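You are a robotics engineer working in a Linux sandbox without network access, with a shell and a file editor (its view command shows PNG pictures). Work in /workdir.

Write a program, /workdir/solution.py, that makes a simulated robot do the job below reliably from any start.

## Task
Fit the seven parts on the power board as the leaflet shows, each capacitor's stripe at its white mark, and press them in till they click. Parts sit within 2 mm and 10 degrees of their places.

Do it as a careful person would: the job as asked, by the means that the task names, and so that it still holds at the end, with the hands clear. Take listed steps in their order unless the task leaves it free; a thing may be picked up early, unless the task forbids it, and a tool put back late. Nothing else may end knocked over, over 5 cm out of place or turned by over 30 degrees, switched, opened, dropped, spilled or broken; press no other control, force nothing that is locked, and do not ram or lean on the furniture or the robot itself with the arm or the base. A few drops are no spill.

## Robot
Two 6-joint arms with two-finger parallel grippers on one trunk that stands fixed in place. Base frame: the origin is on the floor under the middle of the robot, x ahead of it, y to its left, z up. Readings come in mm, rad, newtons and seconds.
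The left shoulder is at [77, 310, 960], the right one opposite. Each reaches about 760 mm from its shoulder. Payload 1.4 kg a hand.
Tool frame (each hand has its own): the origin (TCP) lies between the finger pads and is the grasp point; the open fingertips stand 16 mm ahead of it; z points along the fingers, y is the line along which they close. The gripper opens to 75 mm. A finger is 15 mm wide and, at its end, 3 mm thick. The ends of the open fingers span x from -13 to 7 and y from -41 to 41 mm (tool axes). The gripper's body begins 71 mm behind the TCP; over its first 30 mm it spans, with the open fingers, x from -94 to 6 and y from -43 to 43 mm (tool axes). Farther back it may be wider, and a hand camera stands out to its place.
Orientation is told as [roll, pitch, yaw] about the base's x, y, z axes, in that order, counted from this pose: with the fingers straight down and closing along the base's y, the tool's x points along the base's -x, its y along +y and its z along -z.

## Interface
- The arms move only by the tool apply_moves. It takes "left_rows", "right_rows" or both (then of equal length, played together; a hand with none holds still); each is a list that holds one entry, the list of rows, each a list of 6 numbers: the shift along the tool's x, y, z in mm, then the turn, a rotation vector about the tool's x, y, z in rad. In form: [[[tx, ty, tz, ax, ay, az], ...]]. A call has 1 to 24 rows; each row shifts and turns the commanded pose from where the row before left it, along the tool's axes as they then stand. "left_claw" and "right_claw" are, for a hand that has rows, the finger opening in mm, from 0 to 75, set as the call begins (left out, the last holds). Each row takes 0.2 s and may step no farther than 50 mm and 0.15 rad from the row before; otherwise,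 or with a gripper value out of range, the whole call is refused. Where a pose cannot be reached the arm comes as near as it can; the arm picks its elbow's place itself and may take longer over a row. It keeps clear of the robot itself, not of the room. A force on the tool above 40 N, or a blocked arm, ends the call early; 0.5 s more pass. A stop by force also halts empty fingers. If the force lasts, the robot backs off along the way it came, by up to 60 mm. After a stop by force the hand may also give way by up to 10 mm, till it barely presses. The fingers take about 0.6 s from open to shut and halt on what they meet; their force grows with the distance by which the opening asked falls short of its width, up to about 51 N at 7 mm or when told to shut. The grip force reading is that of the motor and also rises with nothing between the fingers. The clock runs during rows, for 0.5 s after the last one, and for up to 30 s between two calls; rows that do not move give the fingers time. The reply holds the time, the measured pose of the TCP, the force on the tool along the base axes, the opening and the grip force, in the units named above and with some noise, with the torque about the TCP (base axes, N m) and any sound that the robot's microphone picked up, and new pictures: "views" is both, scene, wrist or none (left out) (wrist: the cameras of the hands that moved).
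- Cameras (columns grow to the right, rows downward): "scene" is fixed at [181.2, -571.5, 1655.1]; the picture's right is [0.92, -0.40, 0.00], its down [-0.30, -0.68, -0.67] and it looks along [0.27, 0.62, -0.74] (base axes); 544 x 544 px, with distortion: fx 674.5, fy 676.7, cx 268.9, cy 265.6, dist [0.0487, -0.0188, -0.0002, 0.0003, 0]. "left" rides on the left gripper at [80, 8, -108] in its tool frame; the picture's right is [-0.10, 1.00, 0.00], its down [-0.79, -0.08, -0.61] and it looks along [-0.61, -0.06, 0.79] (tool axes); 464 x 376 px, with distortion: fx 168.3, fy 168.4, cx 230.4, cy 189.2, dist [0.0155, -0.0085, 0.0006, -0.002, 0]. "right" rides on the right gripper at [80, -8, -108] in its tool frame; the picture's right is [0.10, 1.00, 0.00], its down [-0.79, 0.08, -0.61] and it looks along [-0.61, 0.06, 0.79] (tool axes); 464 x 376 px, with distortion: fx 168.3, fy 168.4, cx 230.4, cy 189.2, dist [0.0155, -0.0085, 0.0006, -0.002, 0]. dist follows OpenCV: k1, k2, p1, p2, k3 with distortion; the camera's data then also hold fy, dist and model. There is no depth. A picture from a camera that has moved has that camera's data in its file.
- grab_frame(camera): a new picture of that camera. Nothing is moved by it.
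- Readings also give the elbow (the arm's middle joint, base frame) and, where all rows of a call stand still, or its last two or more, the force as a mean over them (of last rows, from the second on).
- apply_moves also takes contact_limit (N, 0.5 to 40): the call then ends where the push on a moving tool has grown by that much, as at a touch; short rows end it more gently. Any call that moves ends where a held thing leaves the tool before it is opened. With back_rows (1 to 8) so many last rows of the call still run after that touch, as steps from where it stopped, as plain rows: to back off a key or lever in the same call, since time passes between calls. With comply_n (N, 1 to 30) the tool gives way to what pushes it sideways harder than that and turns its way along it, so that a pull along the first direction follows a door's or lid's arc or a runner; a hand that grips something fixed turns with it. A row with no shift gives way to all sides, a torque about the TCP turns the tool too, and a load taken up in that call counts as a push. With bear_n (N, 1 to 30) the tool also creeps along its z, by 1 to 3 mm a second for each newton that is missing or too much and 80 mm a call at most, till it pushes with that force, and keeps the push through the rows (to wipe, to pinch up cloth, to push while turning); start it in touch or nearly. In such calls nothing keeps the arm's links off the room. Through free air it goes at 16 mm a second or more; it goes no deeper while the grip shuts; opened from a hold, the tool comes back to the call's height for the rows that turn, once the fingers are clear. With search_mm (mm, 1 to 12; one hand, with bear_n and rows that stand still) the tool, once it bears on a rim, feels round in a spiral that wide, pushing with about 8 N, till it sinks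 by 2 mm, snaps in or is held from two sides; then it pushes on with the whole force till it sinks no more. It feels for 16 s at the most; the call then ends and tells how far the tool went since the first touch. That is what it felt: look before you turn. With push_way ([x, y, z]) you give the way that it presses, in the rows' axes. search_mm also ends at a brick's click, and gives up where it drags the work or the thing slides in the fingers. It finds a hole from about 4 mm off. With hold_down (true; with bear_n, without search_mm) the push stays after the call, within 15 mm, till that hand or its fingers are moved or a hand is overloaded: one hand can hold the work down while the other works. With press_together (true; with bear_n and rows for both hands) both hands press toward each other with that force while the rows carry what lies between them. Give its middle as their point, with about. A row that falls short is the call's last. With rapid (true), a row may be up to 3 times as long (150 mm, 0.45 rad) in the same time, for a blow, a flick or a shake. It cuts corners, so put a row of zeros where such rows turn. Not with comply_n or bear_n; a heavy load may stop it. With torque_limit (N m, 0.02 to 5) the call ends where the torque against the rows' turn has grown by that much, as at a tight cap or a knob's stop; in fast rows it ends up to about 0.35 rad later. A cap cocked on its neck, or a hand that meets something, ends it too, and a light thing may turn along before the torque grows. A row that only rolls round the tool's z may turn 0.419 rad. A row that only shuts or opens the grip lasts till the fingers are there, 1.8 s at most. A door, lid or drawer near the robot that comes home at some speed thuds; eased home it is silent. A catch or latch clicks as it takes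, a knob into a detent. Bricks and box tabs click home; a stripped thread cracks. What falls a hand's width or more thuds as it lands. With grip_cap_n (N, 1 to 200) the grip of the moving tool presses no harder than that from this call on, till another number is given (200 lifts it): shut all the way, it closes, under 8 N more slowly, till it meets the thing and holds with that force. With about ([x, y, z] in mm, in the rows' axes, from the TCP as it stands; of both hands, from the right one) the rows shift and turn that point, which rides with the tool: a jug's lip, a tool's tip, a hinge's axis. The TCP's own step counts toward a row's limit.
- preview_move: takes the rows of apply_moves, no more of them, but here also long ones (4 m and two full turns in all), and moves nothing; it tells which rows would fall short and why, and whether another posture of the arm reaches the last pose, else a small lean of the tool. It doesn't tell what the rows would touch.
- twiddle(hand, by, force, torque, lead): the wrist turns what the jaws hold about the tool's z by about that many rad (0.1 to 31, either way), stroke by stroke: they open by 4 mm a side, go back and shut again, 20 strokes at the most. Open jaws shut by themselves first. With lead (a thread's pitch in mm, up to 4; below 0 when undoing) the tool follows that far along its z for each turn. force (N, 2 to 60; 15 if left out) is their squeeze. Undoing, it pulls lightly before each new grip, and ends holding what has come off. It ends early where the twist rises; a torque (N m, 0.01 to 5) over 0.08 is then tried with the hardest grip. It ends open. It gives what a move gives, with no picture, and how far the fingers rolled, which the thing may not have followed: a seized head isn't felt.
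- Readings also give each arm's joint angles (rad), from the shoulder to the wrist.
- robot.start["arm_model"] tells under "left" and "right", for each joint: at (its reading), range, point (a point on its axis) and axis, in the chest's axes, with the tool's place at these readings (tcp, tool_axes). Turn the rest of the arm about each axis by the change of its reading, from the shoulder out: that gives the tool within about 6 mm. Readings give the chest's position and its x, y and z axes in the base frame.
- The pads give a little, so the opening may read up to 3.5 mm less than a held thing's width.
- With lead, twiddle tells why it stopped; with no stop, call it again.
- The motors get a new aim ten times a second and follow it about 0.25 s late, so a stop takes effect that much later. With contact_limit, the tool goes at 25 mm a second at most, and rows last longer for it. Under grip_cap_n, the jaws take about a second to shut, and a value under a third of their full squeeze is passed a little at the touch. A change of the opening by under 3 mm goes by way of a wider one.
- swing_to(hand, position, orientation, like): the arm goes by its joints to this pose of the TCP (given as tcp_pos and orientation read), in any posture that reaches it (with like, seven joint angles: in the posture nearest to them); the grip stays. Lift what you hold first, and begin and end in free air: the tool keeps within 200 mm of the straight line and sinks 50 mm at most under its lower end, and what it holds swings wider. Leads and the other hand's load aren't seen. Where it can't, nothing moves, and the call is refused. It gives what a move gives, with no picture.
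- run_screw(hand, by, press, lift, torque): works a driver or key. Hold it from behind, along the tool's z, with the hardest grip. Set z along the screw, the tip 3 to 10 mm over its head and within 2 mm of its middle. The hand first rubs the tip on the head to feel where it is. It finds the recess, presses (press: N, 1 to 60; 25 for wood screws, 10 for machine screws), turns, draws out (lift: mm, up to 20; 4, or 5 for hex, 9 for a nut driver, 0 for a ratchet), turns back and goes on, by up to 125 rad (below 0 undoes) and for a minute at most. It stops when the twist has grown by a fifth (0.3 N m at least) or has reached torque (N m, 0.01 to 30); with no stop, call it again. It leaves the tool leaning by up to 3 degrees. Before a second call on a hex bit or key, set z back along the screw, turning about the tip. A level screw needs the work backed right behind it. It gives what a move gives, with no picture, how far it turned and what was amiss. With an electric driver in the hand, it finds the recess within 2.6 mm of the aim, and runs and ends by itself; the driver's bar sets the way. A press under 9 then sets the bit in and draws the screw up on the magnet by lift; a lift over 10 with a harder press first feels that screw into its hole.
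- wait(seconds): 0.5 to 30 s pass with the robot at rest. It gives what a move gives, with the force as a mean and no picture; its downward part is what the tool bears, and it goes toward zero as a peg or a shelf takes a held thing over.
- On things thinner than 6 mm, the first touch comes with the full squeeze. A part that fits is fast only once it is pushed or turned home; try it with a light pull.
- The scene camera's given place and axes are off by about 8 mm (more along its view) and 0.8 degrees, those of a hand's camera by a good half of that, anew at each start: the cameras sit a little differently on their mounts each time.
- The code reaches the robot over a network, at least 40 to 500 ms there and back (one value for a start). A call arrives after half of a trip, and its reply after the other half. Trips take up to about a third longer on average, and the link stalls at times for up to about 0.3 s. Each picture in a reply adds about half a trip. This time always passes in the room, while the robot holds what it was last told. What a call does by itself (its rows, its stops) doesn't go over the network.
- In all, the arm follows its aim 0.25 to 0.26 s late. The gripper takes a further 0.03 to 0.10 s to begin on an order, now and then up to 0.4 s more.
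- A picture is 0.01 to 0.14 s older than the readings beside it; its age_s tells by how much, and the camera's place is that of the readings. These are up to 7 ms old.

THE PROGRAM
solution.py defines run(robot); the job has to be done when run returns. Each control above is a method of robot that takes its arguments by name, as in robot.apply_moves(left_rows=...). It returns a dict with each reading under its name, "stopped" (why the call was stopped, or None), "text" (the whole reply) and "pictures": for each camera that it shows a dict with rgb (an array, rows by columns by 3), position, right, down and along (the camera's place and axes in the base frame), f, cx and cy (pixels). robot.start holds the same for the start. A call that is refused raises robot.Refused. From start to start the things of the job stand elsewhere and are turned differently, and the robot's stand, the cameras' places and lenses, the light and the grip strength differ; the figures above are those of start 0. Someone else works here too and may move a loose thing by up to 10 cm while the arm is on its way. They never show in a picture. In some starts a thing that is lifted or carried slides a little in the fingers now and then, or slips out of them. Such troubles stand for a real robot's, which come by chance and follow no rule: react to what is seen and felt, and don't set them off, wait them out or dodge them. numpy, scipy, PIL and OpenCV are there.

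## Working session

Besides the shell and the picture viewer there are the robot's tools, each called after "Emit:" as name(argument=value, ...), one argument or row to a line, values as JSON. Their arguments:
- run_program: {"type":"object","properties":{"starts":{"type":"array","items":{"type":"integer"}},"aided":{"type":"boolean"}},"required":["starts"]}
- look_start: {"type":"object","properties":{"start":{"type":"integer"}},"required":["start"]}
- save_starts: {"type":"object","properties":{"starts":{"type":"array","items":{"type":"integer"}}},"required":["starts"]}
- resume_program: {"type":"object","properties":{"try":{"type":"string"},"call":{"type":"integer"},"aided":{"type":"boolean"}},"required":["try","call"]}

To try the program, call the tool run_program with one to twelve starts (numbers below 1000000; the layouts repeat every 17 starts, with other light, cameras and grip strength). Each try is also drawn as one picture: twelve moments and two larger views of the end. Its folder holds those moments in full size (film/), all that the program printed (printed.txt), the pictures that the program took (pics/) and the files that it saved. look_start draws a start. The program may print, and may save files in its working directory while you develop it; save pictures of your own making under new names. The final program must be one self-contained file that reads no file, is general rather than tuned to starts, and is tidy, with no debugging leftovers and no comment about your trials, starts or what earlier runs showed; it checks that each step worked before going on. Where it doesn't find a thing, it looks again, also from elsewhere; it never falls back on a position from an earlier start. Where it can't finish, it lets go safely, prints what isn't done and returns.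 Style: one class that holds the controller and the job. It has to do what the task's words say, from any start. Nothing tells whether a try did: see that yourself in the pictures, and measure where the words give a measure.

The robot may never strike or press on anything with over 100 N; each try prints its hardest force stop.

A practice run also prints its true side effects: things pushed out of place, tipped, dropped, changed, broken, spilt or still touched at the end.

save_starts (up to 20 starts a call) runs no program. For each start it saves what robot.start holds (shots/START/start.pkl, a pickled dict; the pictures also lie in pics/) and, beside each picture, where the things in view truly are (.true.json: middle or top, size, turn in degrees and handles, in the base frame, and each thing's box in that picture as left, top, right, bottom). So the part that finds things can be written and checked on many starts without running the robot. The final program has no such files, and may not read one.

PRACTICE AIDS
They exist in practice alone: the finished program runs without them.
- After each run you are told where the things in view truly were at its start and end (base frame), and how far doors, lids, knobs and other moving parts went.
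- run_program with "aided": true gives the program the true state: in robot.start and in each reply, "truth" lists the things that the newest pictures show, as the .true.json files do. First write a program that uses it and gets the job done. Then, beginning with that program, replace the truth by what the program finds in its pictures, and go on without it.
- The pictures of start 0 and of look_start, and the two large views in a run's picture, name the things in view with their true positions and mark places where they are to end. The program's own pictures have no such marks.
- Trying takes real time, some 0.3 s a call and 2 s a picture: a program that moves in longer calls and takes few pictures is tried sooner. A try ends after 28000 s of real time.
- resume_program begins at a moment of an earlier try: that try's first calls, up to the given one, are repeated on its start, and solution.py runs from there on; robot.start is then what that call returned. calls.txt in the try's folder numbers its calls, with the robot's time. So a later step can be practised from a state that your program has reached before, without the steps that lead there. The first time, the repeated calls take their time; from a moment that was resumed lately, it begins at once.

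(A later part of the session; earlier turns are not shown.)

View /tmp/a.png

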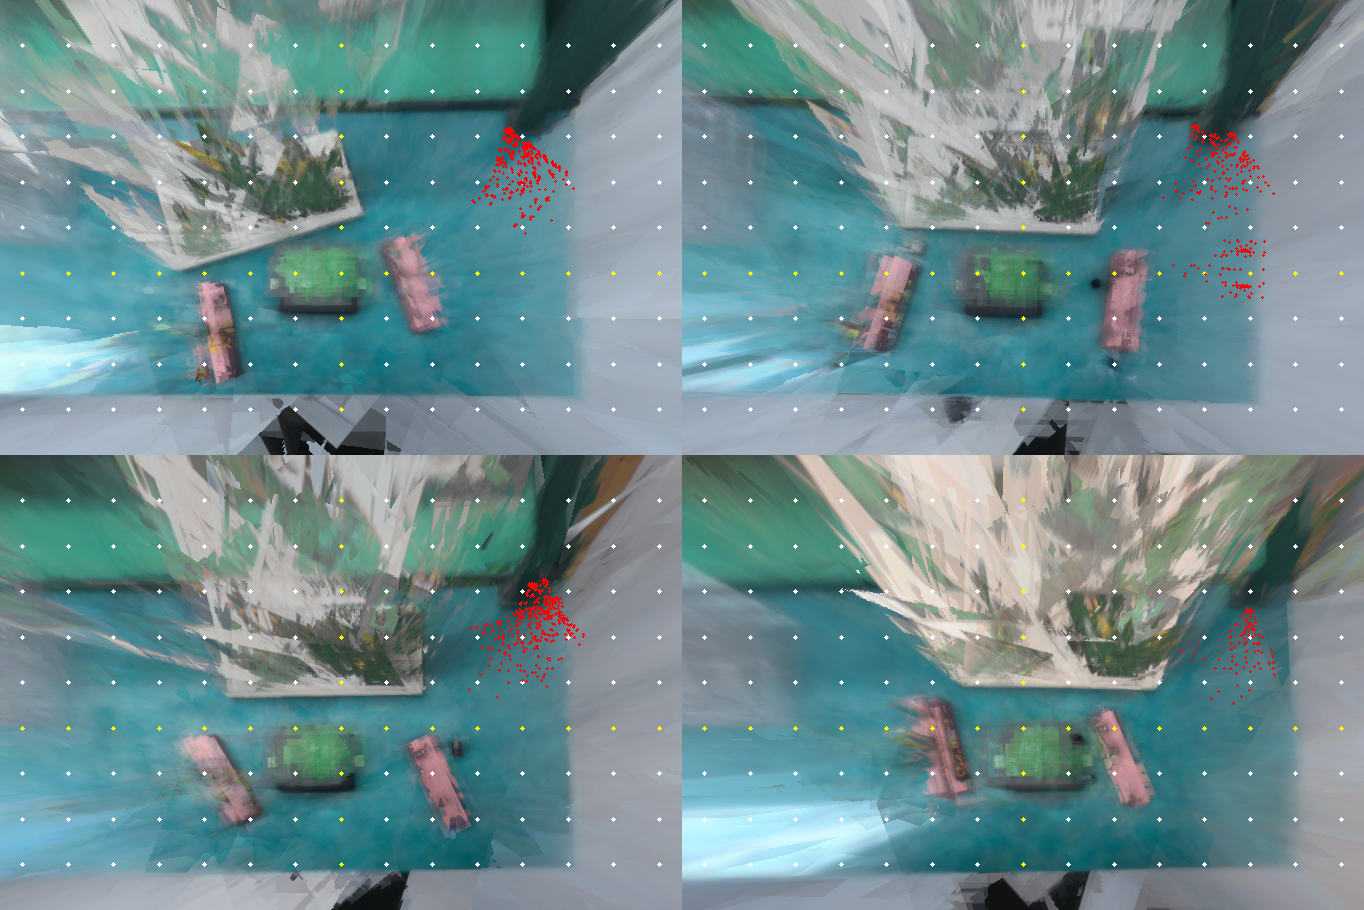

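```bash
cd /workdir; wc -l src/*; cat src/00_head.py src/10_cam.py src/20_hand.py
```

```text
   217 src/00_head.py
   173 src/10_cam.py
    80 src/20_hand.py
   159 src/30_parts.py
    90 src/35_grasp.py
   306 src/40_fit.py
    93 src/45_map.py
   267 src/50_rig.py
   162 src/60_plan.py
   334 src/65_survey.py
   185 src/68_choose.py
   209 src/70_hold.py
   113 src/75_insert.py
    81 src/80_job.py
  2469 total
"""Fits the seven parts on the power board.

The hands' cameras find the board, whose print also calibrates the arms. Each part is found by fitting
a model of it to the pictures, picked up, passed to the other hand where it lies the wrong way, set
into its holes and pressed home. Lengths are in mm, angles in rad, poses are 4x4 matrices.
"""
import contextlib
import functools
import itertools
import math
import re
from types import SimpleNamespace as Record

import cv2
import numpy as np
from numpy.linalg import inv, norm
from scipy.spatial import ConvexHull
from scipy.spatial.transform import Rotation

cv2.setNumThreads(1)
DEG = math.pi / 180
UP = np.array([0.0, 0.0, 1.0])
TABLE_Z, BLOCK_Z, BOARD_Z = 760.0, 776.0, 791.0
TRUNK_X = 140.0


# ---------------------------------------------------------------- geometry

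def turn(vector):
    return cv2.Rodrigues(np.array(vector, float))[0]


def turn_of(matrix):
    return cv2.Rodrigues(np.ascontiguousarray(matrix[:3, :3]))[0].ravel()


def rot_x(a):
    c, s = math.cos(a), math.sin(a)
    return np.array([[1, 0, 0], [0, c, -s], [0, s, c]])


def rot_y(a):
    c, s = math.cos(a), math.sin(a)
    return np.array([[c, 0, s], [0, 1, 0], [-s, 0, c]])


def rot_z(a):
    c, s = math.cos(a), math.sin(a)
    return np.array([[c, -s, 0], [s, c, 0], [0, 0, 1]])


def pose(rotation=None, place=(0, 0, 0)):
    result = np.eye(4)
    result[:3, 3] = place
    if rotation is not None:
        result[:3, :3] = rotation
    return result


def shift(x=0.0, y=0.0, z=0.0):
    return pose(None, (x, y, z))


def twist(six):
    return pose(turn(six[3:]), six[:3])


def twist_of(frame):
    return np.r_[frame[:3, 3], turn_of(frame)]


def carry(frame, points):
    """Points, given in a frame or in each of a stack of frames, in the outer frame."""
    if frame.ndim > 2:
        return points @ frame[:, :3, :3].swapaxes(1, 2) + frame[:, None, :3, 3]
    return np.asarray(points) @ frame[:3, :3].T + frame[:3, 3]


def unit(vector):
    return np.asarray(vector) / (norm(vector) + 1e-12)


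def turn_between(a, b):
    """The shortest turn that takes direction a to direction b."""
    axis = np.cross(a, b)
    if norm(axis) < 1e-9:
        axis = 1e-12 * np.cross(a, (0.6, 0.8, 0.1))
    return turn(axis / norm(axis) * math.atan2(norm(axis), np.dot(a, b)))


def angle_between(a, b):
    return math.atan2(norm(np.cross(a, b)), np.dot(a, b))


def skew(v):
    return np.array([[0, -v[2], v[1]], [v[2], 0, -v[0]], [-v[1], v[0], 0]])


def line(start, end, step=40.0, angle=0.13):
    """Poses along the straight way from start to end."""
    way, spin = end[:3, 3] - start[:3, 3], turn_of(start[:3, :3].T @ end[:3, :3])
    count = max(1, math.ceil(max(norm(way) / step, norm(spin) / angle)))
    return [pose(start[:3, :3] @ turn(spin * k / count), start[:3, 3] + way * k / count)
            for k in range(1, count + 1)]


# ---------------------------------------------------------------- the arms

SIDE = {"left": 1, "right": -1}
OTHER = {"left": "right", "right": "left"}
DOWN = np.diag([-1.0, 1.0, -1.0])
ROOT = {hand: np.array([60.0, 300.0 * side, 960.0]) for hand, side in SIDE.items()}
WRIST_TO_TCP = np.array([44.0, 0.0, 166.3])
UPPER_ARM, FOREARM, FOREARM_BEND = 264.0, math.hypot(245, 60), math.atan2(60, 245)
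LOWEST = np.array([-2.5, -1.536, 0.26, -1.536, -1.536, -2.059])
HIGHEST = np.array([2.5, 2.059, 3.054, 1.536, 1.536, 2.059])
DEAD_BAND = np.array([0.0043, 0.0135, 0.009, 0.008, 0.007, 0.007])
STIFFNESS = np.array([80, 80, 80, 10, 10, 10]) * 1e3
PLAY = 0.003
# Spread and usual value of an arm's unknowns: joint zeros, sag per N m, play, base pose, camera mount.
SPREAD = np.r_[[0.03] * 6, 1e-5, 3e-4, 8e-4, 2e-3, 2e-3, 2e-3, 1e-3, [4e-4] * 5,
               [2.0] * 3, [0.008] * 3, 4.0, 4.0, 8.0, [0.01] * 3]
USUAL = np.r_[[0] * 6, 0, 5e-4, 1.7e-3, 5.5e-3, 6e-3, 6e-3, -2.8e-3, -5e-4, 0, 0, -7e-4, -8e-4, [0] * 12]


def tool_pose(place, yaw=0.0, pitch=0.0, roll=0.0):
    """The fingers point down, then lean forward by pitch, and the whole is turned by yaw."""
    return pose(rot_z(yaw) @ rot_y(-pitch) @ rot_x(roll) @ DOWN, place)


def chain(hand, q):
    """A point on each joint's axis, the axes, and the tool's pose."""
    yaw = rot_z(q[0])
    upper, fore, wrist = yaw @ rot_y(q[1]), yaw @ rot_y(q[1] + q[2] - math.pi / 2), yaw @ rot_y(sum(q[1:4]) - math.pi)
    shoulder = ROOT[hand] + 20 * yaw[:, 0]
    elbow = shoulder + UPPER_ARM * upper[:, 2]
    knuckle = elbow + fore @ (245, 0, 60)
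    centre = knuckle - 74 * wrist[:, 2]
    tool = wrist @ rot_x(q[4]) @ rot_z(q[5]) @ DOWN
    points = np.array([ROOT[hand], shoulder, elbow, knuckle, centre, centre])
    axes = np.array([UP, yaw[:, 1], yaw[:, 1], yaw[:, 1], wrist[:, 0], -tool[:, 2]])
    return points, axes, pose(tool, centre + tool @ WRIST_TO_TCP)


def forward(hand, q):
    return chain(hand, q)[2]


def solve(hand, frames):
    """The joint angles of a tool pose, or of a stack of them, whatever the joints' stops; nan if it is too far."""
    m = np.moveaxis(frames[..., :3, :3] @ DOWN, (-2, -1), (0, 1))
    x, y, z = np.moveaxis(frames[..., :3, 3] - frames[..., :3, :3] @ WRIST_TO_TCP - ROOT[hand], -1, 0)
    yaw = np.arctan2(y, x)
    ahead, aside = np.cos(yaw) * m[0] + np.sin(yaw) * m[1], np.cos(yaw) * m[1] - np.sin(yaw) * m[0]
    pitch = np.arctan2(ahead[2], m[2, 2])
    out, high = np.hypot(x, y) + 74 * np.sin(pitch) - 20, z + 74 * np.cos(pitch)
    bend = (out * out + high * high - UPPER_ARM ** 2 - FOREARM ** 2) / (2 * UPPER_ARM * FOREARM)
    bend = np.arccos(np.where(abs(bend) > 1, np.nan, bend))
    lean = np.arctan2(out, high) - np.arctan2(FOREARM * np.sin(bend), UPPER_ARM + FOREARM * np.cos(bend))
    elbow = bend + FOREARM_BEND
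    return np.stack([yaw, lean, elbow, pitch + math.pi - lean - elbow,
                     -np.arctan2(aside[2], np.hypot(aside[0], aside[1])), np.arctan2(aside[0], aside[1])], -1)


def leeway(q):
    """How far the joints are from the nearest stop."""
    return np.nan_to_num(np.minimum(q - LOWEST, HIGHEST - q).min(-1), nan=-1.0)


def inverse(hand, frame, margin=0.0):
    """The joint angles of a tool pose; None where the arm can't take it with that margin to its stops."""
    q = solve(hand, frame)
    return q if leeway(q) >= margin else None


def jacobian(hand, q, point):
    """How a point on the tool shifts and how the tool turns with each joint."""
    points, axes, _ = chain(hand, q)
    return np.vstack([np.cross(axes, point - points).T, axes.T])


def gravity_torque(hand, q):
    points, axes, tool = chain(hand, q)
    masses = np.array([1.4, 1.0, 0.45, 0.35, 0.55]) * 9.81e-3
    centres = np.array([(points[1] + points[2]) / 2, (points[2] + points[3]) / 2, 0.3 * points[3] + 0.7 * points[4],
                        points[4] + 10 * tool[:3, 2], points[4] + tool[:3, :3] @ (8, 0, 75)])
    borne = np.triu(np.ones((6, 6)))[:, 1:] * masses
    lever = borne @ centres - borne.sum(1)[:, None] * points
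    return lever[:, 0] * axes[:, 1] - lever[:, 1] * axes[:, 0]


def joint_error(hand, unknowns, q, slack):
    """By how much the links stand off their motors' readings."""
    return unknowns[:6] + unknowns[6:12] * gravity_torque(hand, q) + unknowns[12:18] * slack


def base_error(hand, unknowns):
    return pose(None, ROOT[hand]) @ twist(unknowns[18:24]) @ pose(None, -ROOT[hand])


def true_pose(hand, unknowns, q, slack):
    return base_error(hand, unknowns) @ forward(hand, q + joint_error(hand, unknowns, q, slack))


def joint_line(hand, start, end, step=45.0, angle=0.14):
    """Joint angles along the straight way in joint space, near enough to each other for one row each."""
    count = max(1, math.ceil(abs(end - start).max() / angle))
    while True:
        way = [start + (end - start) * k / count for k in range(count + 1)]
        frames = [forward(hand, q) for q in way]
        longest = max(max(norm(a[:3, 3] - b[:3, 3]) / step, norm(turn_of(a[:3, :3].T @ b[:3, :3])) / angle)
                      for a, b in zip(frames, frames[1:]))
        if longest <= 1:
            return way[1:]
        count = max(count + 1, int(count * longest))


# ---------------------------------------------------------------- cameras

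def blur(image, sigma):
    return cv2.GaussianBlur(image, (0, 0), sigma)


def make_lens(picture):
    """A camera's inner data, with the ray of every pixel."""
    matrix = np.array([[picture["f"], 0, picture["cx"]], [0, picture["fy"], picture["cy"]], [0, 0, 1.0]])
    dist = np.array(picture["dist"], float)
    rows, columns = picture["rgb"].shape[:2]
    grid = np.dstack(np.meshgrid(np.arange(columns), np.arange(rows))).reshape(-1, 1, 2).astype(float)
    rays = cv2.undistortPointsIter(grid, matrix, dist, None, None, (3, 20, 1e-6))
    straight = cv2.initUndistortRectifyMap(matrix, dist, None, matrix, (columns, rows), cv2.CV_32FC1)
    return Record(matrix=matrix, dist=dist, f=picture["f"], size=(columns, rows), straight=straight,
                  rays=rays.reshape(rows, columns, 2).astype(np.float32))


def balanced(view):
    return view.rgb / view.white.astype(np.float32)


def camera_pose(picture):
    axes = np.c_[picture["right"], picture["down"], picture["along"]]
    return pose(Rotation.from_matrix(axes).as_matrix(), picture["position"])


def project(lens, camera, points):
    """Pixels of points; those behind the camera or far to its side get a place outside the picture."""
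    local = (np.reshape(points, (-1, 3)) - camera[:3, 3]) @ camera[:3, :3]
    depth = np.maximum(local[:, 2], 1e-3)
    x, y = local[:, 0] / depth, local[:, 1] / depth
    k1, k2, p1, p2, k3 = lens.dist
    r = np.minimum(x * x + y * y, 3.6)
    gain = 1 + r * (k1 + r * (k2 + r * k3))
    pixels = np.c_[x * gain + 2 * p1 * x * y + p2 * (r + 2 * x * x), y * gain + p1 * (r + 2 * y * y) + 2 * p2 * x * y]
    pixels = pixels * lens.matrix[(0, 1), (0, 1)] + lens.matrix[:2, 2]
    pixels[r >= 3.6] = -999
    return pixels


def in_picture(lens, pixels, border=2):
    return ((pixels >= border) & (pixels <= np.array(lens.size) - 1 - border)).all(-1)


def fine_rays(lens, box, factor):
    """Rays through a grid that is factor times finer than the pixels of box (left, top, right, bottom)."""
    left, top, right, bottom = box
    return cv2.resize(lens.rays[top:bottom, left:right], None, fx=factor, fy=factor, interpolation=cv2.INTER_LINEAR)


def on_plane(rays, camera, height=0.0):
    """Where rays meet a level plane: x, y and depth."""
    r = camera[:3, :3].astype(np.float32)
    way = [rays[..., 0] * r[i, 0] + rays[..., 1] * r[i, 1] + r[i, 2] for i in range(3)]
    depth = np.float32(height - camera[2, 3]) / np.minimum(way[2], -1e-3)
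    return depth * way[0] + np.float32(camera[0, 3]), depth * way[1] + np.float32(camera[1, 3]), depth


def from_above(lens, camera, image, xs, ys, height):
    """The picture as a map of a level plane."""
    cells = np.c_[(xs[1] - xs[0], 0, 0), (0, ys[1] - ys[0], 0), (xs[0], ys[0], height) - camera[:3, 3]]
    warp = lens.matrix @ camera[:3, :3].T @ cells
    result = cv2.warpPerspective(cv2.remap(image, *lens.straight, cv2.INTER_LINEAR), warp, (len(xs), len(ys)),
                                 flags=cv2.INTER_LINEAR | cv2.WARP_INVERSE_MAP)
    result[warp[2, 0] * np.arange(len(xs)) + warp[2, 1] * np.arange(len(ys))[:, None] + warp[2, 2] < 1] = 0
    return result


def aimed_camera(target, distance, elevation, bearing, high, wide, spin):
    """A hand camera's place and its tool's axes, for a look at target. The angles are in degrees:
    high and wide tell where in the picture the target appears, spin rolls the hand about the line of sight."""
    aim = rot_z(bearing * DEG) @ rot_y((elevation - 90) * DEG) @ DOWN
    return pose(aim @ rot_z(spin * DEG) @ rot_y((37.6 - high) * DEG) @ rot_x(wide * DEG), target - distance * aim[:, 2])


# ---------------------------------------------------------------- the board's print

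PRINT_SCALE = 8
OUTLINES = [(0, 20, 31.7, 27.7), (-43, -26, 23.7, 15.7), (3, -26.3, 25.7, 16.3), (52.4, -28, 24, 14.8)]
RINGS = [(-44, 20, 11.85, 14.1), (44, 29, 7.35, 9.7), (44, 2, 7.35, 9.7)]
HOLES = [(-44, 25), (-44, 15), (-4, 30), (4, 30), (-9, 10), (9, 10), (44, 31.5), (44, 26.5), (44, 4.5), (44, -0.5),
         (-50.5, -26), (-35.5, -26), (-6, -27.5), (12, -27.5), (3, -32), (45, -28), (55, -28), (50, -32.5)]
CHIPS = [(-23, -8), (-18, -8), (27, -8), (27, 16), (27, 36)]


def draw_print():
    """The board's white print and pads, over 140 x 100 mm about its middle."""
    image = np.zeros((200 * PRINT_SCALE, 280 * PRINT_SCALE), np.uint8)

    def fill(points, shade):
        pixels = (np.array(points) + (70, 50)) * 2 * PRINT_SCALE - 0.5
        cv2.fillPoly(image, [np.round(pixels * 16).astype(np.int32)], shade, 8, 4)

    def arc(u, v, radius, half=math.pi):
        return [(u + radius * math.sin(a), v - radius * math.cos(a)) for a in np.linspace(-half, half, 60)]

    def box(u, v, width, height):
        return [(u + a * width / 2, v + b * height / 2) for a, b in ((-1, -1), (1, -1), (1, 1), (-1, 1))]

    for u, v, width, height in OUTLINES:
        fill(box(u, v, width + 0.6, height + 0.6), 255)
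        fill(box(u, v, width - 0.6, height - 0.6), 0)
    for u, v, radius, reach in RINGS:
        fill(arc(u, v, radius + 0.3), 255)
        fill(arc(u, v, radius - 0.3), 0)
        fill([(u, v)] + arc(u, v, reach, 55 * DEG), 255)
    for u, v in HOLES:
        fill(arc(u, v, 2.0), 170)
        fill(arc(u, v, 1.1), 0)
    for u, v in CHIPS:
        fill(box(u, v, 1.6, 3.2), 170)
    fill(arc(0, 3.5, 1.8), 190)
    return blur(cv2.resize(image, None, fx=0.5, fy=0.5, interpolation=cv2.INTER_AREA).astype(np.float32) / 255, 1.0)


PRINT = draw_print()


def search_print(lens, camera, red, reach, yaws, heights):
    """Coarse match of the print near where camera (its pose in the board's frame) expects it."""
    def detail(image):
        return blur(image, 1.2) - blur(image, 4)

    pattern = detail(cv2.resize(PRINT, (140, 100), interpolation=cv2.INTER_AREA))[10:-10, 6:-6]
    xs, ys = np.arange(-64 - reach, 64 + reach) + 0.5, np.arange(-40 - reach, 40 + reach) + 0.5
    best = (-1.0, camera)
    for height, yaw in itertools.product(heights, yaws):
        trial = pose(rot_z(yaw), (0, 0, height)) @ camera
        seen = np.clip(detail(from_above(lens, trial, red, xs, ys, 0.0)), -0.03, 0.08)
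        scores = cv2.matchTemplate(seen, pattern, cv2.TM_CCOEFF_NORMED)
        row, column = np.unravel_index(scores.argmax(), scores.shape)
        if scores.max() > best[0]:
            best = (scores.max(), shift(reach - column, reach - row) @ trial)
    return best[1]


def align_print(lens, camera, red, hidden, sigmas):
    """Refines the camera's pose in the board's frame. Gives it, its covariance and the match; None if unseen."""
    for sigma in np.repeat(sigmas, 2):
        u, v, depth = on_plane(lens.rays, camera)
        inside = (abs(u) < 64) & (abs(v) < 39) & ~hidden
        if inside.sum() < 500:
            return None
        left, top, width, height = cv2.boundingRect(inside.astype(np.uint8))
        crop = np.s_[top:top + height, left:left + width]
        mask = cv2.erode(inside[crop].astype(np.float32), np.ones((3, 3)), borderValue=0)
        near, wide, used = blur(mask, sigma) + 1e-6, blur(mask, 2 * sigma + 2) + 1e-6, mask > 0
        if used.sum() < 300:
            return None

        def band(image):
            return (blur(image * mask, sigma) / near - blur(image * mask, 2 * sigma + 2) / wide)[used]

        u, v, _ = on_plane(fine_rays(lens, (left, top, left + width, top + height), 3), camera)
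        drawn = cv2.remap(PRINT, (u + 70) * PRINT_SCALE - 0.5, (v + 50) * PRINT_SCALE - 0.5, cv2.INTER_LINEAR)
        drawn = blur(cv2.resize(drawn, (width, height), interpolation=cv2.INTER_AREA), 0.8)
        x, y, z = lens.rays[crop][..., 0], lens.rays[crop][..., 1], depth[crop]
        gy, gx = (g * np.float32(lens.f) for g in np.gradient(drawn))
        slopes = np.stack([band(s) for s in (gx / z, gy / z, -(gx * x + gy * y) / z, -gx * x * y - gy * (1 + y * y),
                                             gx * (1 + x * x) + gy * x * y, gy * x - gx * y)], 1).astype(float)
        expected, seen = band(drawn), band(red[crop])
        gain = expected @ seen / (expected @ expected + 1e-9)
        if gain < 0.02:
            return None
        miss = seen / gain - expected
        weight = 1 / (1 + (miss / 0.12) ** 2)
        normal = slopes.T @ (slopes * weight[:, None]) + 1e-6 * np.eye(6)
        camera = camera @ twist(np.linalg.solve(normal, slopes.T @ (miss * weight)))
    match = expected @ seen / math.sqrt((expected @ expected) * (seen @ seen))
    return camera, inv(normal) * np.mean(weight * miss ** 2) * 40, match


# ---------------------------------------------------------------- the hand's shape, in its tool frame

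TIP_Z, FLAT_X, PALM_Z = 15.5, 6.5, -62.0
FINGER_Z = np.array([PALM_Z, -52, -40, -30, -19, -9, 0, 6, 11, TIP_Z])
FINGER_BACK = np.array([-97, -82, -61, -49, -38, -28.5, -20, -14.5, -10, -5.5])
FINGER_THICK = np.array([23.5, 23.5, 19, 15, 10.5, 7, 4.7, 3.7, 3.2, 2.8])


def outside(*beyond):
    """The distance from a shape, given how far a point lies beyond its bounds in ways square to each other."""
    farthest = functools.reduce(np.maximum, beyond)
    return np.where(farthest > 0, np.sqrt(sum(np.maximum(part, 0) ** 2 for part in beyond)), farthest)


def box_distance(points, half):
    return outside(*(abs(points[..., k]) - half[k] for k in range(len(half))))


def box_points(half, spacing):
    """Points on the faces of a box about the origin."""
    grid = np.array(list(itertools.product(*(np.linspace(-h, h, math.ceil(2 * h / spacing) + 1) for h in half))))
    return grid[box_distance(grid, np.array(half)) > -1e-6]


def hand_boxes(hand, opening):
    """Middles and half sizes of the palm, the motor, the camera's stalk and the camera."""
    side = SIDE[hand]
    return (np.array([(-45, 0, -82), (-44, 0, -150), (28, 4 * side, -118), (81, 8 * side, -114)], float),
            np.array([(52, max(46, opening / 2 + 24), 20), (29, 29, 50), (45, 9, 7), (15, 12, 15)], float))


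def off_pad(x, z):
    """How far a point lies outside the outline of the fingers, seen along the line that they close on."""
    along = np.maximum(np.maximum(z - TIP_Z, PALM_Z - z), (np.interp(z, FINGER_Z, FINGER_BACK) - x) * 0.72)
    return outside(along, x - FLAT_X)


def pad_share(x, z):
    """How well the fingers hold at a point."""
    return np.clip((-off_pad(x, z) - 0.3) / 2.5, 0, 1)


def finger_distance(points, opening, stroke=0.0):
    """Distance of points from the fingers, with the room that each sweeps when it opens by a further stroke."""
    x, y, z = points[..., 0], abs(points[..., 1]) - opening / 2, points[..., 2]
    return outside(off_pad(x, z), np.maximum(-y, (y - stroke - np.interp(z, FINGER_Z, FINGER_THICK)) * 0.95))


def body_distance(points, hand, opening):
    return np.min([box_distance(points - middle, half) for middle, half in zip(*hand_boxes(hand, opening))], 0)


def hand_distance(points, hand, opening):
    return np.minimum(finger_distance(points, opening), body_distance(points, hand, opening))


def finger_points(opening, stroke=0.0):
    x = FLAT_X + (FINGER_BACK - FLAT_X) * np.array([0, 0.33, 0.67, 1])[:, None, None]
    y = (opening / 2 + (FINGER_THICK + stroke) * np.array([0, 1, 0, 1])[:, None]) * np.array([1, 1, -1, -1])[:, None]
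    return np.stack(np.broadcast_arrays(x, y, FINGER_Z), -1).reshape(-1, 3)


@functools.lru_cache(None)
def body_points(hand, opening):
    return np.vstack([middle + box_points(half, 36) for middle, half in zip(*hand_boxes(hand, opening))])


@functools.lru_cache(None)
def hand_points(hand, opening):
    return np.vstack([finger_points(opening), body_points(hand, opening)])


def arm_balls(hand, q):
    """Middles and radii of balls that cover the arm from its shoulder to its wrist."""
    _, shoulder, elbow, knuckle, wrist, _ = chain(hand, q)[0]
    middles = np.vstack([np.linspace(shoulder, elbow, 5), np.linspace(elbow, knuckle, 6)[1:],
                         (knuckle + wrist) / 2, wrist])
    return middles, np.array([55, 50, 50, 50, 62, 58, 52, 48, 46, 48, 48, 44.0])
```

```bash
cd /workdir; cat src/50_rig.py src/60_plan.py
```

```text
class Mishap(Exception):
    """A step that didn't work."""


class Moved(Mishap):
    """A part isn't where it was seen."""


class BoardFitter:
    """The arms' controller and the job."""

    def __init__(self, robot):
        self.robot = robot
        self.reply = robot.start
        self.lens = {name: make_lens(picture) for name, picture in robot.start["pictures"].items()}
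        self.command = {hand: self.read_pose(hand) for hand in SIDE}
        self.mount = {hand: inv(self.command[hand]) @ camera_pose(robot.start["pictures"][hand]) for hand in SIDE}
        self.joints = {hand: self.read_joints(hand) for hand in SIDE}
        self.slack = {hand: np.zeros(6) for hand in SIDE}
        self.unknowns = {hand: USUAL.copy() for hand in SIDE}
        self.claw = {hand: 75.0 for hand in SIDE}
        self.trail = {hand: [] for hand in SIDE}
        self.board = None
        self.sightings = []
        self.heard = []
        self.prepare_job()

    # ------------------------------------------------------------ readings

    def read_pose(self, hand):
        rotation = Rotation.from_euler("xyz", self.reply[hand + "_orientation"]).as_matrix()
        return pose(rotation @ DOWN, self.reply[hand + "_tcp_pos"])

    def read_joints(self, hand):
        q, side = np.delete(self.reply[hand + "_joint angles"], 2), SIDE[hand]
        q = np.array([-side * q[0], q[1], q[2], q[3], side * (q[4] - math.pi / 2), side * q[5]])
        finer = inverse(hand, self.read_pose(hand), -0.05)
        return finer if finer is not None and abs(finer - q).max() < 0.01 else q

    def force(self, hand):
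        return np.array(self.reply[hand + "_ft_force"])

    def opening(self, hand):
        return self.reply[hand + "_grip_width"]

    def tool(self, hand):
        """Where the tool truly is."""
        return true_pose(hand, self.unknowns[hand], self.joints[hand], self.slack[hand])

    def joints_for(self, hand, target, margin=0.02):
        """The motor angles that truly bring the tool to target; None if it is out of reach."""
        q = inverse(hand, inv(base_error(hand, self.unknowns[hand])) @ target, -0.1)
        if q is None:
            return None
        q = q - joint_error(hand, self.unknowns[hand], q, self.slack[hand])
        return q if leeway(q) >= margin else None

    def rough_joints(self, hand, targets):
        return solve(hand, inv(base_error(hand, self.unknowns[hand])) @ targets) - self.unknowns[hand][:6]

    def absorb(self, reply, ways=()):
        """Takes in a reply, and follows the play in the joints along the ways that they were told to go."""
        self.reply = reply
        self.heard += re.findall("snap|click|pop", " ".join(re.findall("heard.*", reply["text"].lower())))
        if "heard" in reply["text"]: self.log("~~", re.findall("heard.*", reply["text"]))  #DBG
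        for hand in SIDE:
            motor, passed = self.joints[hand], []
            for q in dict(ways).get(hand, [])[:-1]:
                motor = np.clip(motor, q - DEAD_BAND, q + DEAD_BAND)
                passed.append(motor)
            for q in passed + [self.read_joints(hand)]:
                self.slack[hand] = np.clip(self.slack[hand] + (q - self.joints[hand]) / PLAY, -1, 1)
                self.joints[hand] = q

    # ------------------------------------------------------------ motion

    def drive(self, ways, rest=1, claws=(), views=None, **options):
        """Sends the hands through lists of commanded joint angles. Tells whether they went all the way."""
        self.claw.update(claws)
        length = max(len(way) for way in ways.values()) + rest
        frames = {}
        for hand, way in ways.items():
            frames[hand] = [self.command[hand]]
            for q in way:
                frames[hand] += line(frames[hand][-1], forward(hand, q), 49.0, 0.149)
            length = max(length, len(frames[hand]) - 1 + rest)
        for way in frames.values():
            way += [way[-1]] * (length + 1 - len(way))
        for first in range(0, length, 24):
            order, told = dict(options), {}
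            for hand, way in frames.items():
                part = way[first:first + 25]
                order[hand + "_rows"] = [[twist_of(inv(a) @ b).tolist() for a, b in zip(part, part[1:])]]
                order[hand + "_claw"] = float(self.claw[hand])
                told[hand] = [q for q in (inverse(hand, frame) for frame in part[1:]) if q is not None]
            if views and first + 24 >= length:
                order["views"] = views
            reply = self.robot.apply_moves(**order)
            self.absorb(reply, () if reply["stopped"] else told)
            for hand, way in frames.items():
                part = way[first:first + 25]
                self.command[hand] = self.stopped_at(hand, part) if reply["stopped"] else part[-1]
            short = "out of reach" in reply["text"]
            if short or reply["stopped"]: self.log("!! drive", extra(self))  #DBG
            if short:
                for hand in frames:
                    self.let_rest(hand)
            self.check_loads()
            if short or reply["stopped"]:
                return False
        return True

    def check_loads(self):
        for hand, held in self.held.items():
            if held and self.opening(hand) < held.width - 6:
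                self.held[hand], held.part.last_seen = None, self.tool(hand)[:3, 3]
                raise Mishap(f"the {held.part.kind.name} slipped out of the {hand} hand")

    def let_rest(self, hand):
        """Makes the measured pose the commanded one, so that the arm stops pressing."""
        self.command[hand] = self.read_pose(hand)
        try:
            self.absorb(self.robot.swing_to(hand=hand, position=self.reply[hand + "_tcp_pos"],
                                            orientation=self.reply[hand + "_orientation"],
                                            like=self.reply[hand + "_joint angles"]))
        except self.robot.Refused as refusal:
            print(f"The {hand} arm can't be eased: {refusal}")

    def stopped_at(self, hand, frames):
        """The commanded pose after a stop: on the way of the rows, as far along as the tool got."""
        if "is now the measured one" in self.reply["text"]:
            return self.read_pose(hand)
        way = frames[:1] + [step for a, b in zip(frames, frames[1:]) for step in line(a, b, 0.5, 0.005)]
        reached = inv(self.read_pose(hand))
        return min(way, key=lambda frame: norm(twist_of(reached @ frame) * (1, 1, 1, 50, 50, 50)))

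    def against_friction(self, hand, way, lead=0.0):
        """Commands for a way of motor angles: each joint is led by as much as its friction holds it back."""
        commands, last = [], self.joints[hand]
        for q in way:
            commands.append(np.clip(q + DEAD_BAND * np.clip((q - last) / 0.002, -1, 1) + lead, LOWEST, HIGHEST))
            last = q
        return commands

    def joints_along(self, hand, frames):
        way = [self.joints_for(hand, frame, 0.0) for frame in frames]
        if any(q is None for q in way):
            raise Mishap(f"the {hand} hand can't reach its aim")
        return way

    def joints_near(self, hand, frame):
        """Motor angles for a tool pose, or for one a little nearer to the shoulder if it is too far."""
        inward = unit((ROOT[hand] - frame[:3, 3]) * (1, 1, 0))
        for back in range(0, 60, 2):
            q = self.joints_for(hand, pose(None, back * inward) @ frame, -0.1)
            if q is not None and q[2] > 0.45:
                return np.clip(q, LOWEST + 0.02, HIGHEST - 0.02)
        raise Mishap(f"the {hand} hand can't reach its aim")

    def straight(self, hand, target, step=9.0, **options):
        """Takes the tool straight to target, or as near to it as the arm reaches."""
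        way = [self.joints_near(hand, frame) for frame in line(self.tool(hand), target, step, 0.1)]
        if not self.drive({hand: self.against_friction(hand, way)}, **options):
            raise Mishap(f"the {hand} hand was stopped")

    def lift(self, hand, **options):
        self.straight(hand, shift(z=HOVER) @ self.tool(hand), **options)

    def withdraw(self, hand, **options):
        self.straight(hand, self.tool(hand) @ shift(z=-STAND_OFF), **options)

    def approach(self, hand, target, back, lead=0.0, tries=3):
        """Brings the tool to target from the place that lies by back from it. Gives the lead that this takes.

        The joints stick and slip alike each time, so a miss is made up for by backing off and coming again."""
        for _ in range(tries):
            start, end = (self.joints_near(hand, frame) for frame in (pose(None, back) @ target, target))
            way = joint_line(hand, self.joints[hand], start, 12.0, 0.1) + list(np.linspace(start, end, 4)[1:])
            if not self.drive({hand: self.against_friction(hand, way, lead)}):
                raise Mishap(f"the {hand} hand was stopped")
            miss = end - self.joints[hand]
            self.log("  approach", hand, deg6(twist_of(inv(target) @ self.tool(hand))), np.rint(miss * 1e3), self.force(hand))  #DBG
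            lead = lead + np.clip(miss, -0.01, 0.01)
            if norm(self.tool(hand)[:3, 3] - target[:3, 3]) < 1.2:
                break
        return lead

    def pushing(self, hand, q, point, force):
        """The command with which the arm, standing at q, presses with this force at a point."""
        return q + jacobian(hand, q, point)[:3].T @ force / STIFFNESS

    def set_claw(self, hand, width, rest=3, **options):
        self.drive({hand: []}, rest, {hand: width}, **options)

    # ------------------------------------------------------------ pictures and calibration

    def view(self, hand, picture):
        rgb = picture["rgb"]
        self.white[hand] = white_of(rgb, self.white[hand])
        return Record(hand=hand, rgb=rgb, lens=self.lens[hand], q=self.joints[hand], slack=self.slack[hand],
                      opening=self.opening(hand), on_board=None, white=self.white[hand],
                      other=inv(self.tool(hand)) @ self.tool(OTHER[hand]), other_opening=self.opening(OTHER[hand]))

    def look(self, hand):
        picture = self.reply.get("pictures", {}).pop(hand, None)
        if picture is None:
            picture = self.robot.grab_frame(camera=hand)["pictures"][hand]
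        return self.view(hand, picture)

    def eye(self, hand):
        """The camera's true pose on the tool."""
        return self.mount[hand] @ twist(self.unknowns[hand][24:])

    def camera(self, view):
        """The camera's pose as the calibrated arm tells it."""
        return true_pose(view.hand, self.unknowns[view.hand], view.q, view.slack) @ self.eye(view.hand)

    def sight_board(self, view, search=0, hidden=None):
        """Matches the board's print in a view and keeps the result for calibration."""
        red = view.rgb[:, :, 0].astype(np.float32) / 255
        dark = cv2.morphologyEx((view.rgb[:, :, 1] < 75).astype(np.uint8), cv2.MORPH_OPEN, np.ones((5, 5)))
        dark = cv2.dilate(dark, np.ones((7, 7))) > 0
        camera = inv(self.board) @ self.camera(view)
        if search:
            spans = np.arange(-(search // 15), search // 15 + 1)
            camera = search_print(view.lens, camera, red, search, spans * 3 * DEG, np.clip(spans[::2], -1, 1) * 10)
        found = align_print(view.lens, camera, red, dark if hidden is None else dark | hidden,
                            (4, 2, 1.2, 0.7) if search else (2.5, 1.2, 0.7))
        self.log("sight", view.hand, found and (found[2], twist_of(inv(self.camera(view)) @ self.board @ found[0])))  #DBG
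        if found is None or found[2] < 0.6:
            return False
        view.on_board = found[0]
        self.sightings.append(Record(hand=view.hand, q=view.q, slack=view.slack, on_board=found[0], spread=found[1]))
        self.calibrate()
        return True

    def calibrate(self):
        """Fits both arms' unknowns and the board's place to all sightings of the board and the fingers."""
        for _ in range(2):
            normal, pull = np.diag(np.r_[1e-4, 1e-4, 1.0, 1 / SPREAD ** 2, 1 / SPREAD ** 2]), np.zeros(63)
            slot = {"left": np.s_[3:33], "right": np.s_[33:]}
            for hand in SIDE:
                pull[slot[hand]] = (USUAL - self.unknowns[hand]) / SPREAD ** 2
            for seen in self.sightings:
                hand, camera = seen.hand, self.camera(seen)
                local = np.kron(np.eye(2), camera[:3, :3].T)

                def about(centre):
                    return local @ np.block([[np.eye(3), skew(centre - camera[:3, 3])], [np.zeros((3, 3)), np.eye(3)]])

                by_joint = local @ jacobian(hand, seen.q, camera[:3, 3])
                slopes = np.zeros((6, 63))
                slopes[:, :3] = -about(self.board[:3, 3])[:, (0, 1, 5)]
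                slopes[:, slot[hand]] = np.c_[by_joint, by_joint * gravity_torque(hand, seen.q),
                                              by_joint * seen.slack, about(ROOT[hand]), np.eye(6)]
                noise = by_joint * (7e-4, 4e-4, 6e-4, 1e-3, 1e-3, 1e-3)
                weight = inv(seen.spread + noise @ noise.T + np.diag([0.02] * 3 + [1e-7] * 3))
                miss = twist_of(inv(camera) @ self.board @ seen.on_board)
                if len(self.sightings) > 8:
                    weight /= max(1.0, miss @ weight @ miss / 30)
                normal += slopes.T @ weight @ slopes
                pull += slopes.T @ weight @ miss
            step = np.linalg.solve(normal, pull)
            self.board = pose(rot_z(step[2]) @ self.board[:3, :3], self.board[:3, 3] + (step[0], step[1], 0))
            for hand in SIDE:
                self.unknowns[hand] = self.unknowns[hand] + step[slot[hand]]

    # ------------------------------------------------------------ keeping clear

    def stance(self, hand, q=None, opening=None, load=None):
        """The room that an arm takes up, with the part that it holds (load: the part and its pose in the hand)."""
        q = self.joints[hand] if q is None else q
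        opening = round(self.claw_width(hand) if opening is None else opening)
        tool = true_pose(hand, self.unknowns[hand], q, self.slack[hand])
        load = self.held[hand] if load is None else load
        balls, radii = arm_balls(hand, q)
        return Record(hand=hand, tool=tool, back=inv(tool), opening=opening, balls=balls, radii=radii,
                      points=carry(tool, hand_points(hand, opening)),
                      load=carry(tool @ load.grip, load.part.kind.points) if load else np.zeros((0, 3)))

    def claw_width(self, hand):
        return self.opening(hand) if self.held[hand] else self.claw[hand]

    def fixed_gap(self, points):
        """Distance of points from the table and the fixtures."""
        return np.min([points[..., 2] - TABLE_Z] + [box_distance(points @ box.back[:3, :3].T + box.back[:3, 3], box.half)
                                                    for box in self.fixtures.values()], 0)

    def parts_near(self, places, skip=None):
        return [part for part in self.parts if part.pose is not None and part is not skip
                and norm(part.pose[:3, 3] - places, axis=-1).min() < 200]

    def hand_gaps(self, hand, tools, opening, skip=None, body_margin=0.0):
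        """Distance of a hand, in each of a stack of poses, from all that lies and stands about."""
        body = carry(tools, body_points(hand, opening))
        gaps = [self.fixed_gap(carry(tools, finger_points(opening))), self.fixed_gap(body) - body_margin,
                body[..., 0] - TRUNK_X]
        for part in self.parts_near(tools[:, :3, 3], skip):
            local = carry(inv(tools) @ part.pose, part.kind.points)
            gaps += [finger_distance(local, opening), body_distance(local, hand, opening) - body_margin]
        return np.hstack(gaps).min(1)

    def room_gap(self, stance):
        """Distance of an arm and its load from all that lies and stands about."""
        gaps = [self.hand_gaps(stance.hand, stance.tool[None], stance.opening), self.fixed_gap(stance.balls) - stance.radii]
        if len(stance.load):
            gaps += [self.fixed_gap(stance.load)] + [part_distance(part.kind, carry(inv(part.pose), stance.load))
                                                     for part in self.parts_near(stance.tool[:3, 3])]
        return np.hstack(gaps).min()

    @staticmethod
    def arms_gap(a, b, hands=True):
        """Distance between the two arms; that between their hands may be left out."""
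        gap = (norm(a.balls[:, None] - b.balls, axis=2) - a.radii[:, None] - b.radii).min()
        for one, two in ((a, b), (b, a)):
            points = np.vstack([one.points, one.load]) if hands else one.points[:0]
            radii = np.r_[np.zeros(len(points)), one.radii]
            local = carry(two.back, np.vstack([points, one.balls]))
            near = norm(local - (-20, 0, -80), axis=1) < 260
            if near.any():
                gap = min(gap, (hand_distance(local[near], two.hand, two.opening) - radii[near]).min())
        return gap

    def gap(self, hand, q, other=None):
        stance = self.stance(hand, q)
        return min(self.room_gap(stance), self.arms_gap(stance, other or self.stance(OTHER[hand])))

    def route(self, hand, goal):
        """A way of motor angles to goal that keeps clear of everything; None if none is found."""
        other, start = self.stance(OTHER[hand]), self.joints[hand]
        ends = [(forward(hand, q)[:3, 3], min(self.gap(hand, q, other), 25.0) - 3) for q in (start, goal)]

        def clear(a, b):
            for q in joint_line(hand, a, b, 20.0, 0.12):
                place = forward(hand, q)[:3, 3]
                if self.gap(hand, q, other) < min([22.0] + [gap + 0.15 * norm(place - end) for end, gap in ends]):
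                    return False
            return True

        def eased(q, height, back):
            frame = forward(hand, q)
            return inverse(hand, shift(z=height) @ frame @ shift(z=-back))

        def ways():
            yield []
            for height, back in ((40, 20), (0, 70), (100, 30)):
                first, last = eased(start, height, back), eased(goal, height, back)
                for via in ([first], [last], [first, last], [first, self.rest_joints[hand], last]):
                    yield [q for q in via if q is not None]
            yield self.trail[hand]
            yield self.trail[hand] + [self.rest_joints[hand]]
            chance = np.random.default_rng(0)
            for _ in range(60):
                middle = start + (goal - start) * chance.uniform(0.2, 0.8) + chance.normal(0, 0.35, 6) - (0, 0.2, 0, 0, 0, 0)
                yield [np.clip(middle, LOWEST + 0.05, HIGHEST - 0.05)]

        for via in ways():
            stops = [start] + via + [goal]
            if all(clear(a, b) for a, b in zip(stops, stops[1:])):
                return [q for a, b in zip(stops, stops[1:]) for q in joint_line(hand, a, b, 36.0, 0.12)]
        return None

    def follow(self, hand, goal, way, rest, **options):
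        start = self.joints[hand]
        if way is None or not self.drive({hand: self.against_friction(hand, way)}, rest, **options):
            self.shunned[hand].append(goal)
            raise Mishap(f"the {hand} arm has no clear way")
        self.trail[hand] = way[-2::-1] + [start]

    def travel(self, hand, goal, rest=2, **options):
        """Takes an arm to the motor angles goal by a clear way; the other arm makes way if its hand is empty."""
        idle = not self.held[OTHER[hand]]
        crowded = idle and self.arms_gap(self.stance(hand, goal), self.stance(OTHER[hand])) < 70
        way = None if crowded else self.route(hand, goal)
        if way is None and idle:
            self.park(OTHER[hand])
            way = self.route(hand, goal)
        self.follow(hand, goal, way, rest, **options)

    def park(self, hand):
        goal = self.rest_joints[hand]
        if abs(self.joints[hand] - goal).max() > 0.1:
            self.follow(hand, goal, self.route(hand, goal), 0)

    # ------------------------------------------------------------ choosing where to look from

    def sight_gap(self, start, end, stances, reach):
        """How near hands come to the line of sight, from the camera to within reach of its end."""
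        length = norm(end - start)
        points = start + unit(end - start) * np.arange(30, max(length - reach, 31), 4)[:, None]
        return min(hand_distance(carry(s.back, points), s.hand, s.opening).min() for s in stances)

    def joints_to_see(self, hand, aim, margin=0.06):
        """Motor angles that bring the camera to the place of aim, with the tool along its axes."""
        return self.joints_for(hand, aim @ pose(None, -self.eye(hand)[:3, 3]), margin)

    def viewpoint(self, hand, target, cost, distances, elevations, reach=10.0, margin=15.0):
        """Motor angles for a free view of target. cost rates the camera's place; None if there is no view."""
        other, options = self.stance(OTHER[hand]), []
        turns = np.array(list(itertools.product((22, 34, 12), (0, -25, 25), (0, -45, 45, -90, 90))))
        penalties = abs(turns - (22, 0, 0)) @ (1 / 100, 1 / 150, 1 / 400)
        ahead = inv(aimed_camera(np.zeros(3), 0, 0, 0, 37.6, 0, 0))
        turns = np.array([ahead @ aimed_camera(np.zeros(3), 0, 0, 0, *angles) for angles in turns])
        for way in itertools.product(distances, elevations, range(-150, 151, 15)):
            aim = aimed_camera(target, *way, 37.6, 0, 0)
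            rating = cost(aim[:3, 3])
            if rating is not None and self.sight_gap(aim[:3, 3], target, [other], reach) > 2:
                tools = aim @ turns @ pose(None, -self.eye(hand)[:3, 3])
                q = self.rough_joints(hand, tools)
                totals = rating + penalties + 0.08 * abs(q - self.joints[hand]).max(1)
                usable = (leeway(q) > 0.07) & (tools[:, 2, 3] > TABLE_Z + TIP_Z + margin)
                options += zip(totals[usable], tools[usable])
        options.sort(key=lambda option: option[0])
        opening, shut_off = round(self.claw_width(hand)), []
        for first in range(0, len(options), 100):
            tools = np.array([tool for _, tool in options[first:first + 100]])
            fingers = carry(other.back @ tools, finger_points(opening)[::3])
            tools = tools[hand_distance(fingers, other.hand, other.opening).min(1) > margin]
            for tool in tools[self.hand_gaps(hand, tools, opening) > margin] if len(tools) else ():
                q = self.joints_for(hand, tool)
                stance = None if q is None else self.stance(hand, q)
                if (stance and self.arms_gap(stance, other) > margin and self.room_gap(stance) > margin
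                        and self.sight_gap((tool @ self.eye(hand))[:3, 3], target, [stance], 0) > 6
                        and len(shut_off) < 4 and all(abs(q - old).max() > 0.3 for old in shut_off)):
                    if self.route(hand, q):
                        return q
                    shut_off.append(q)
        return None
```

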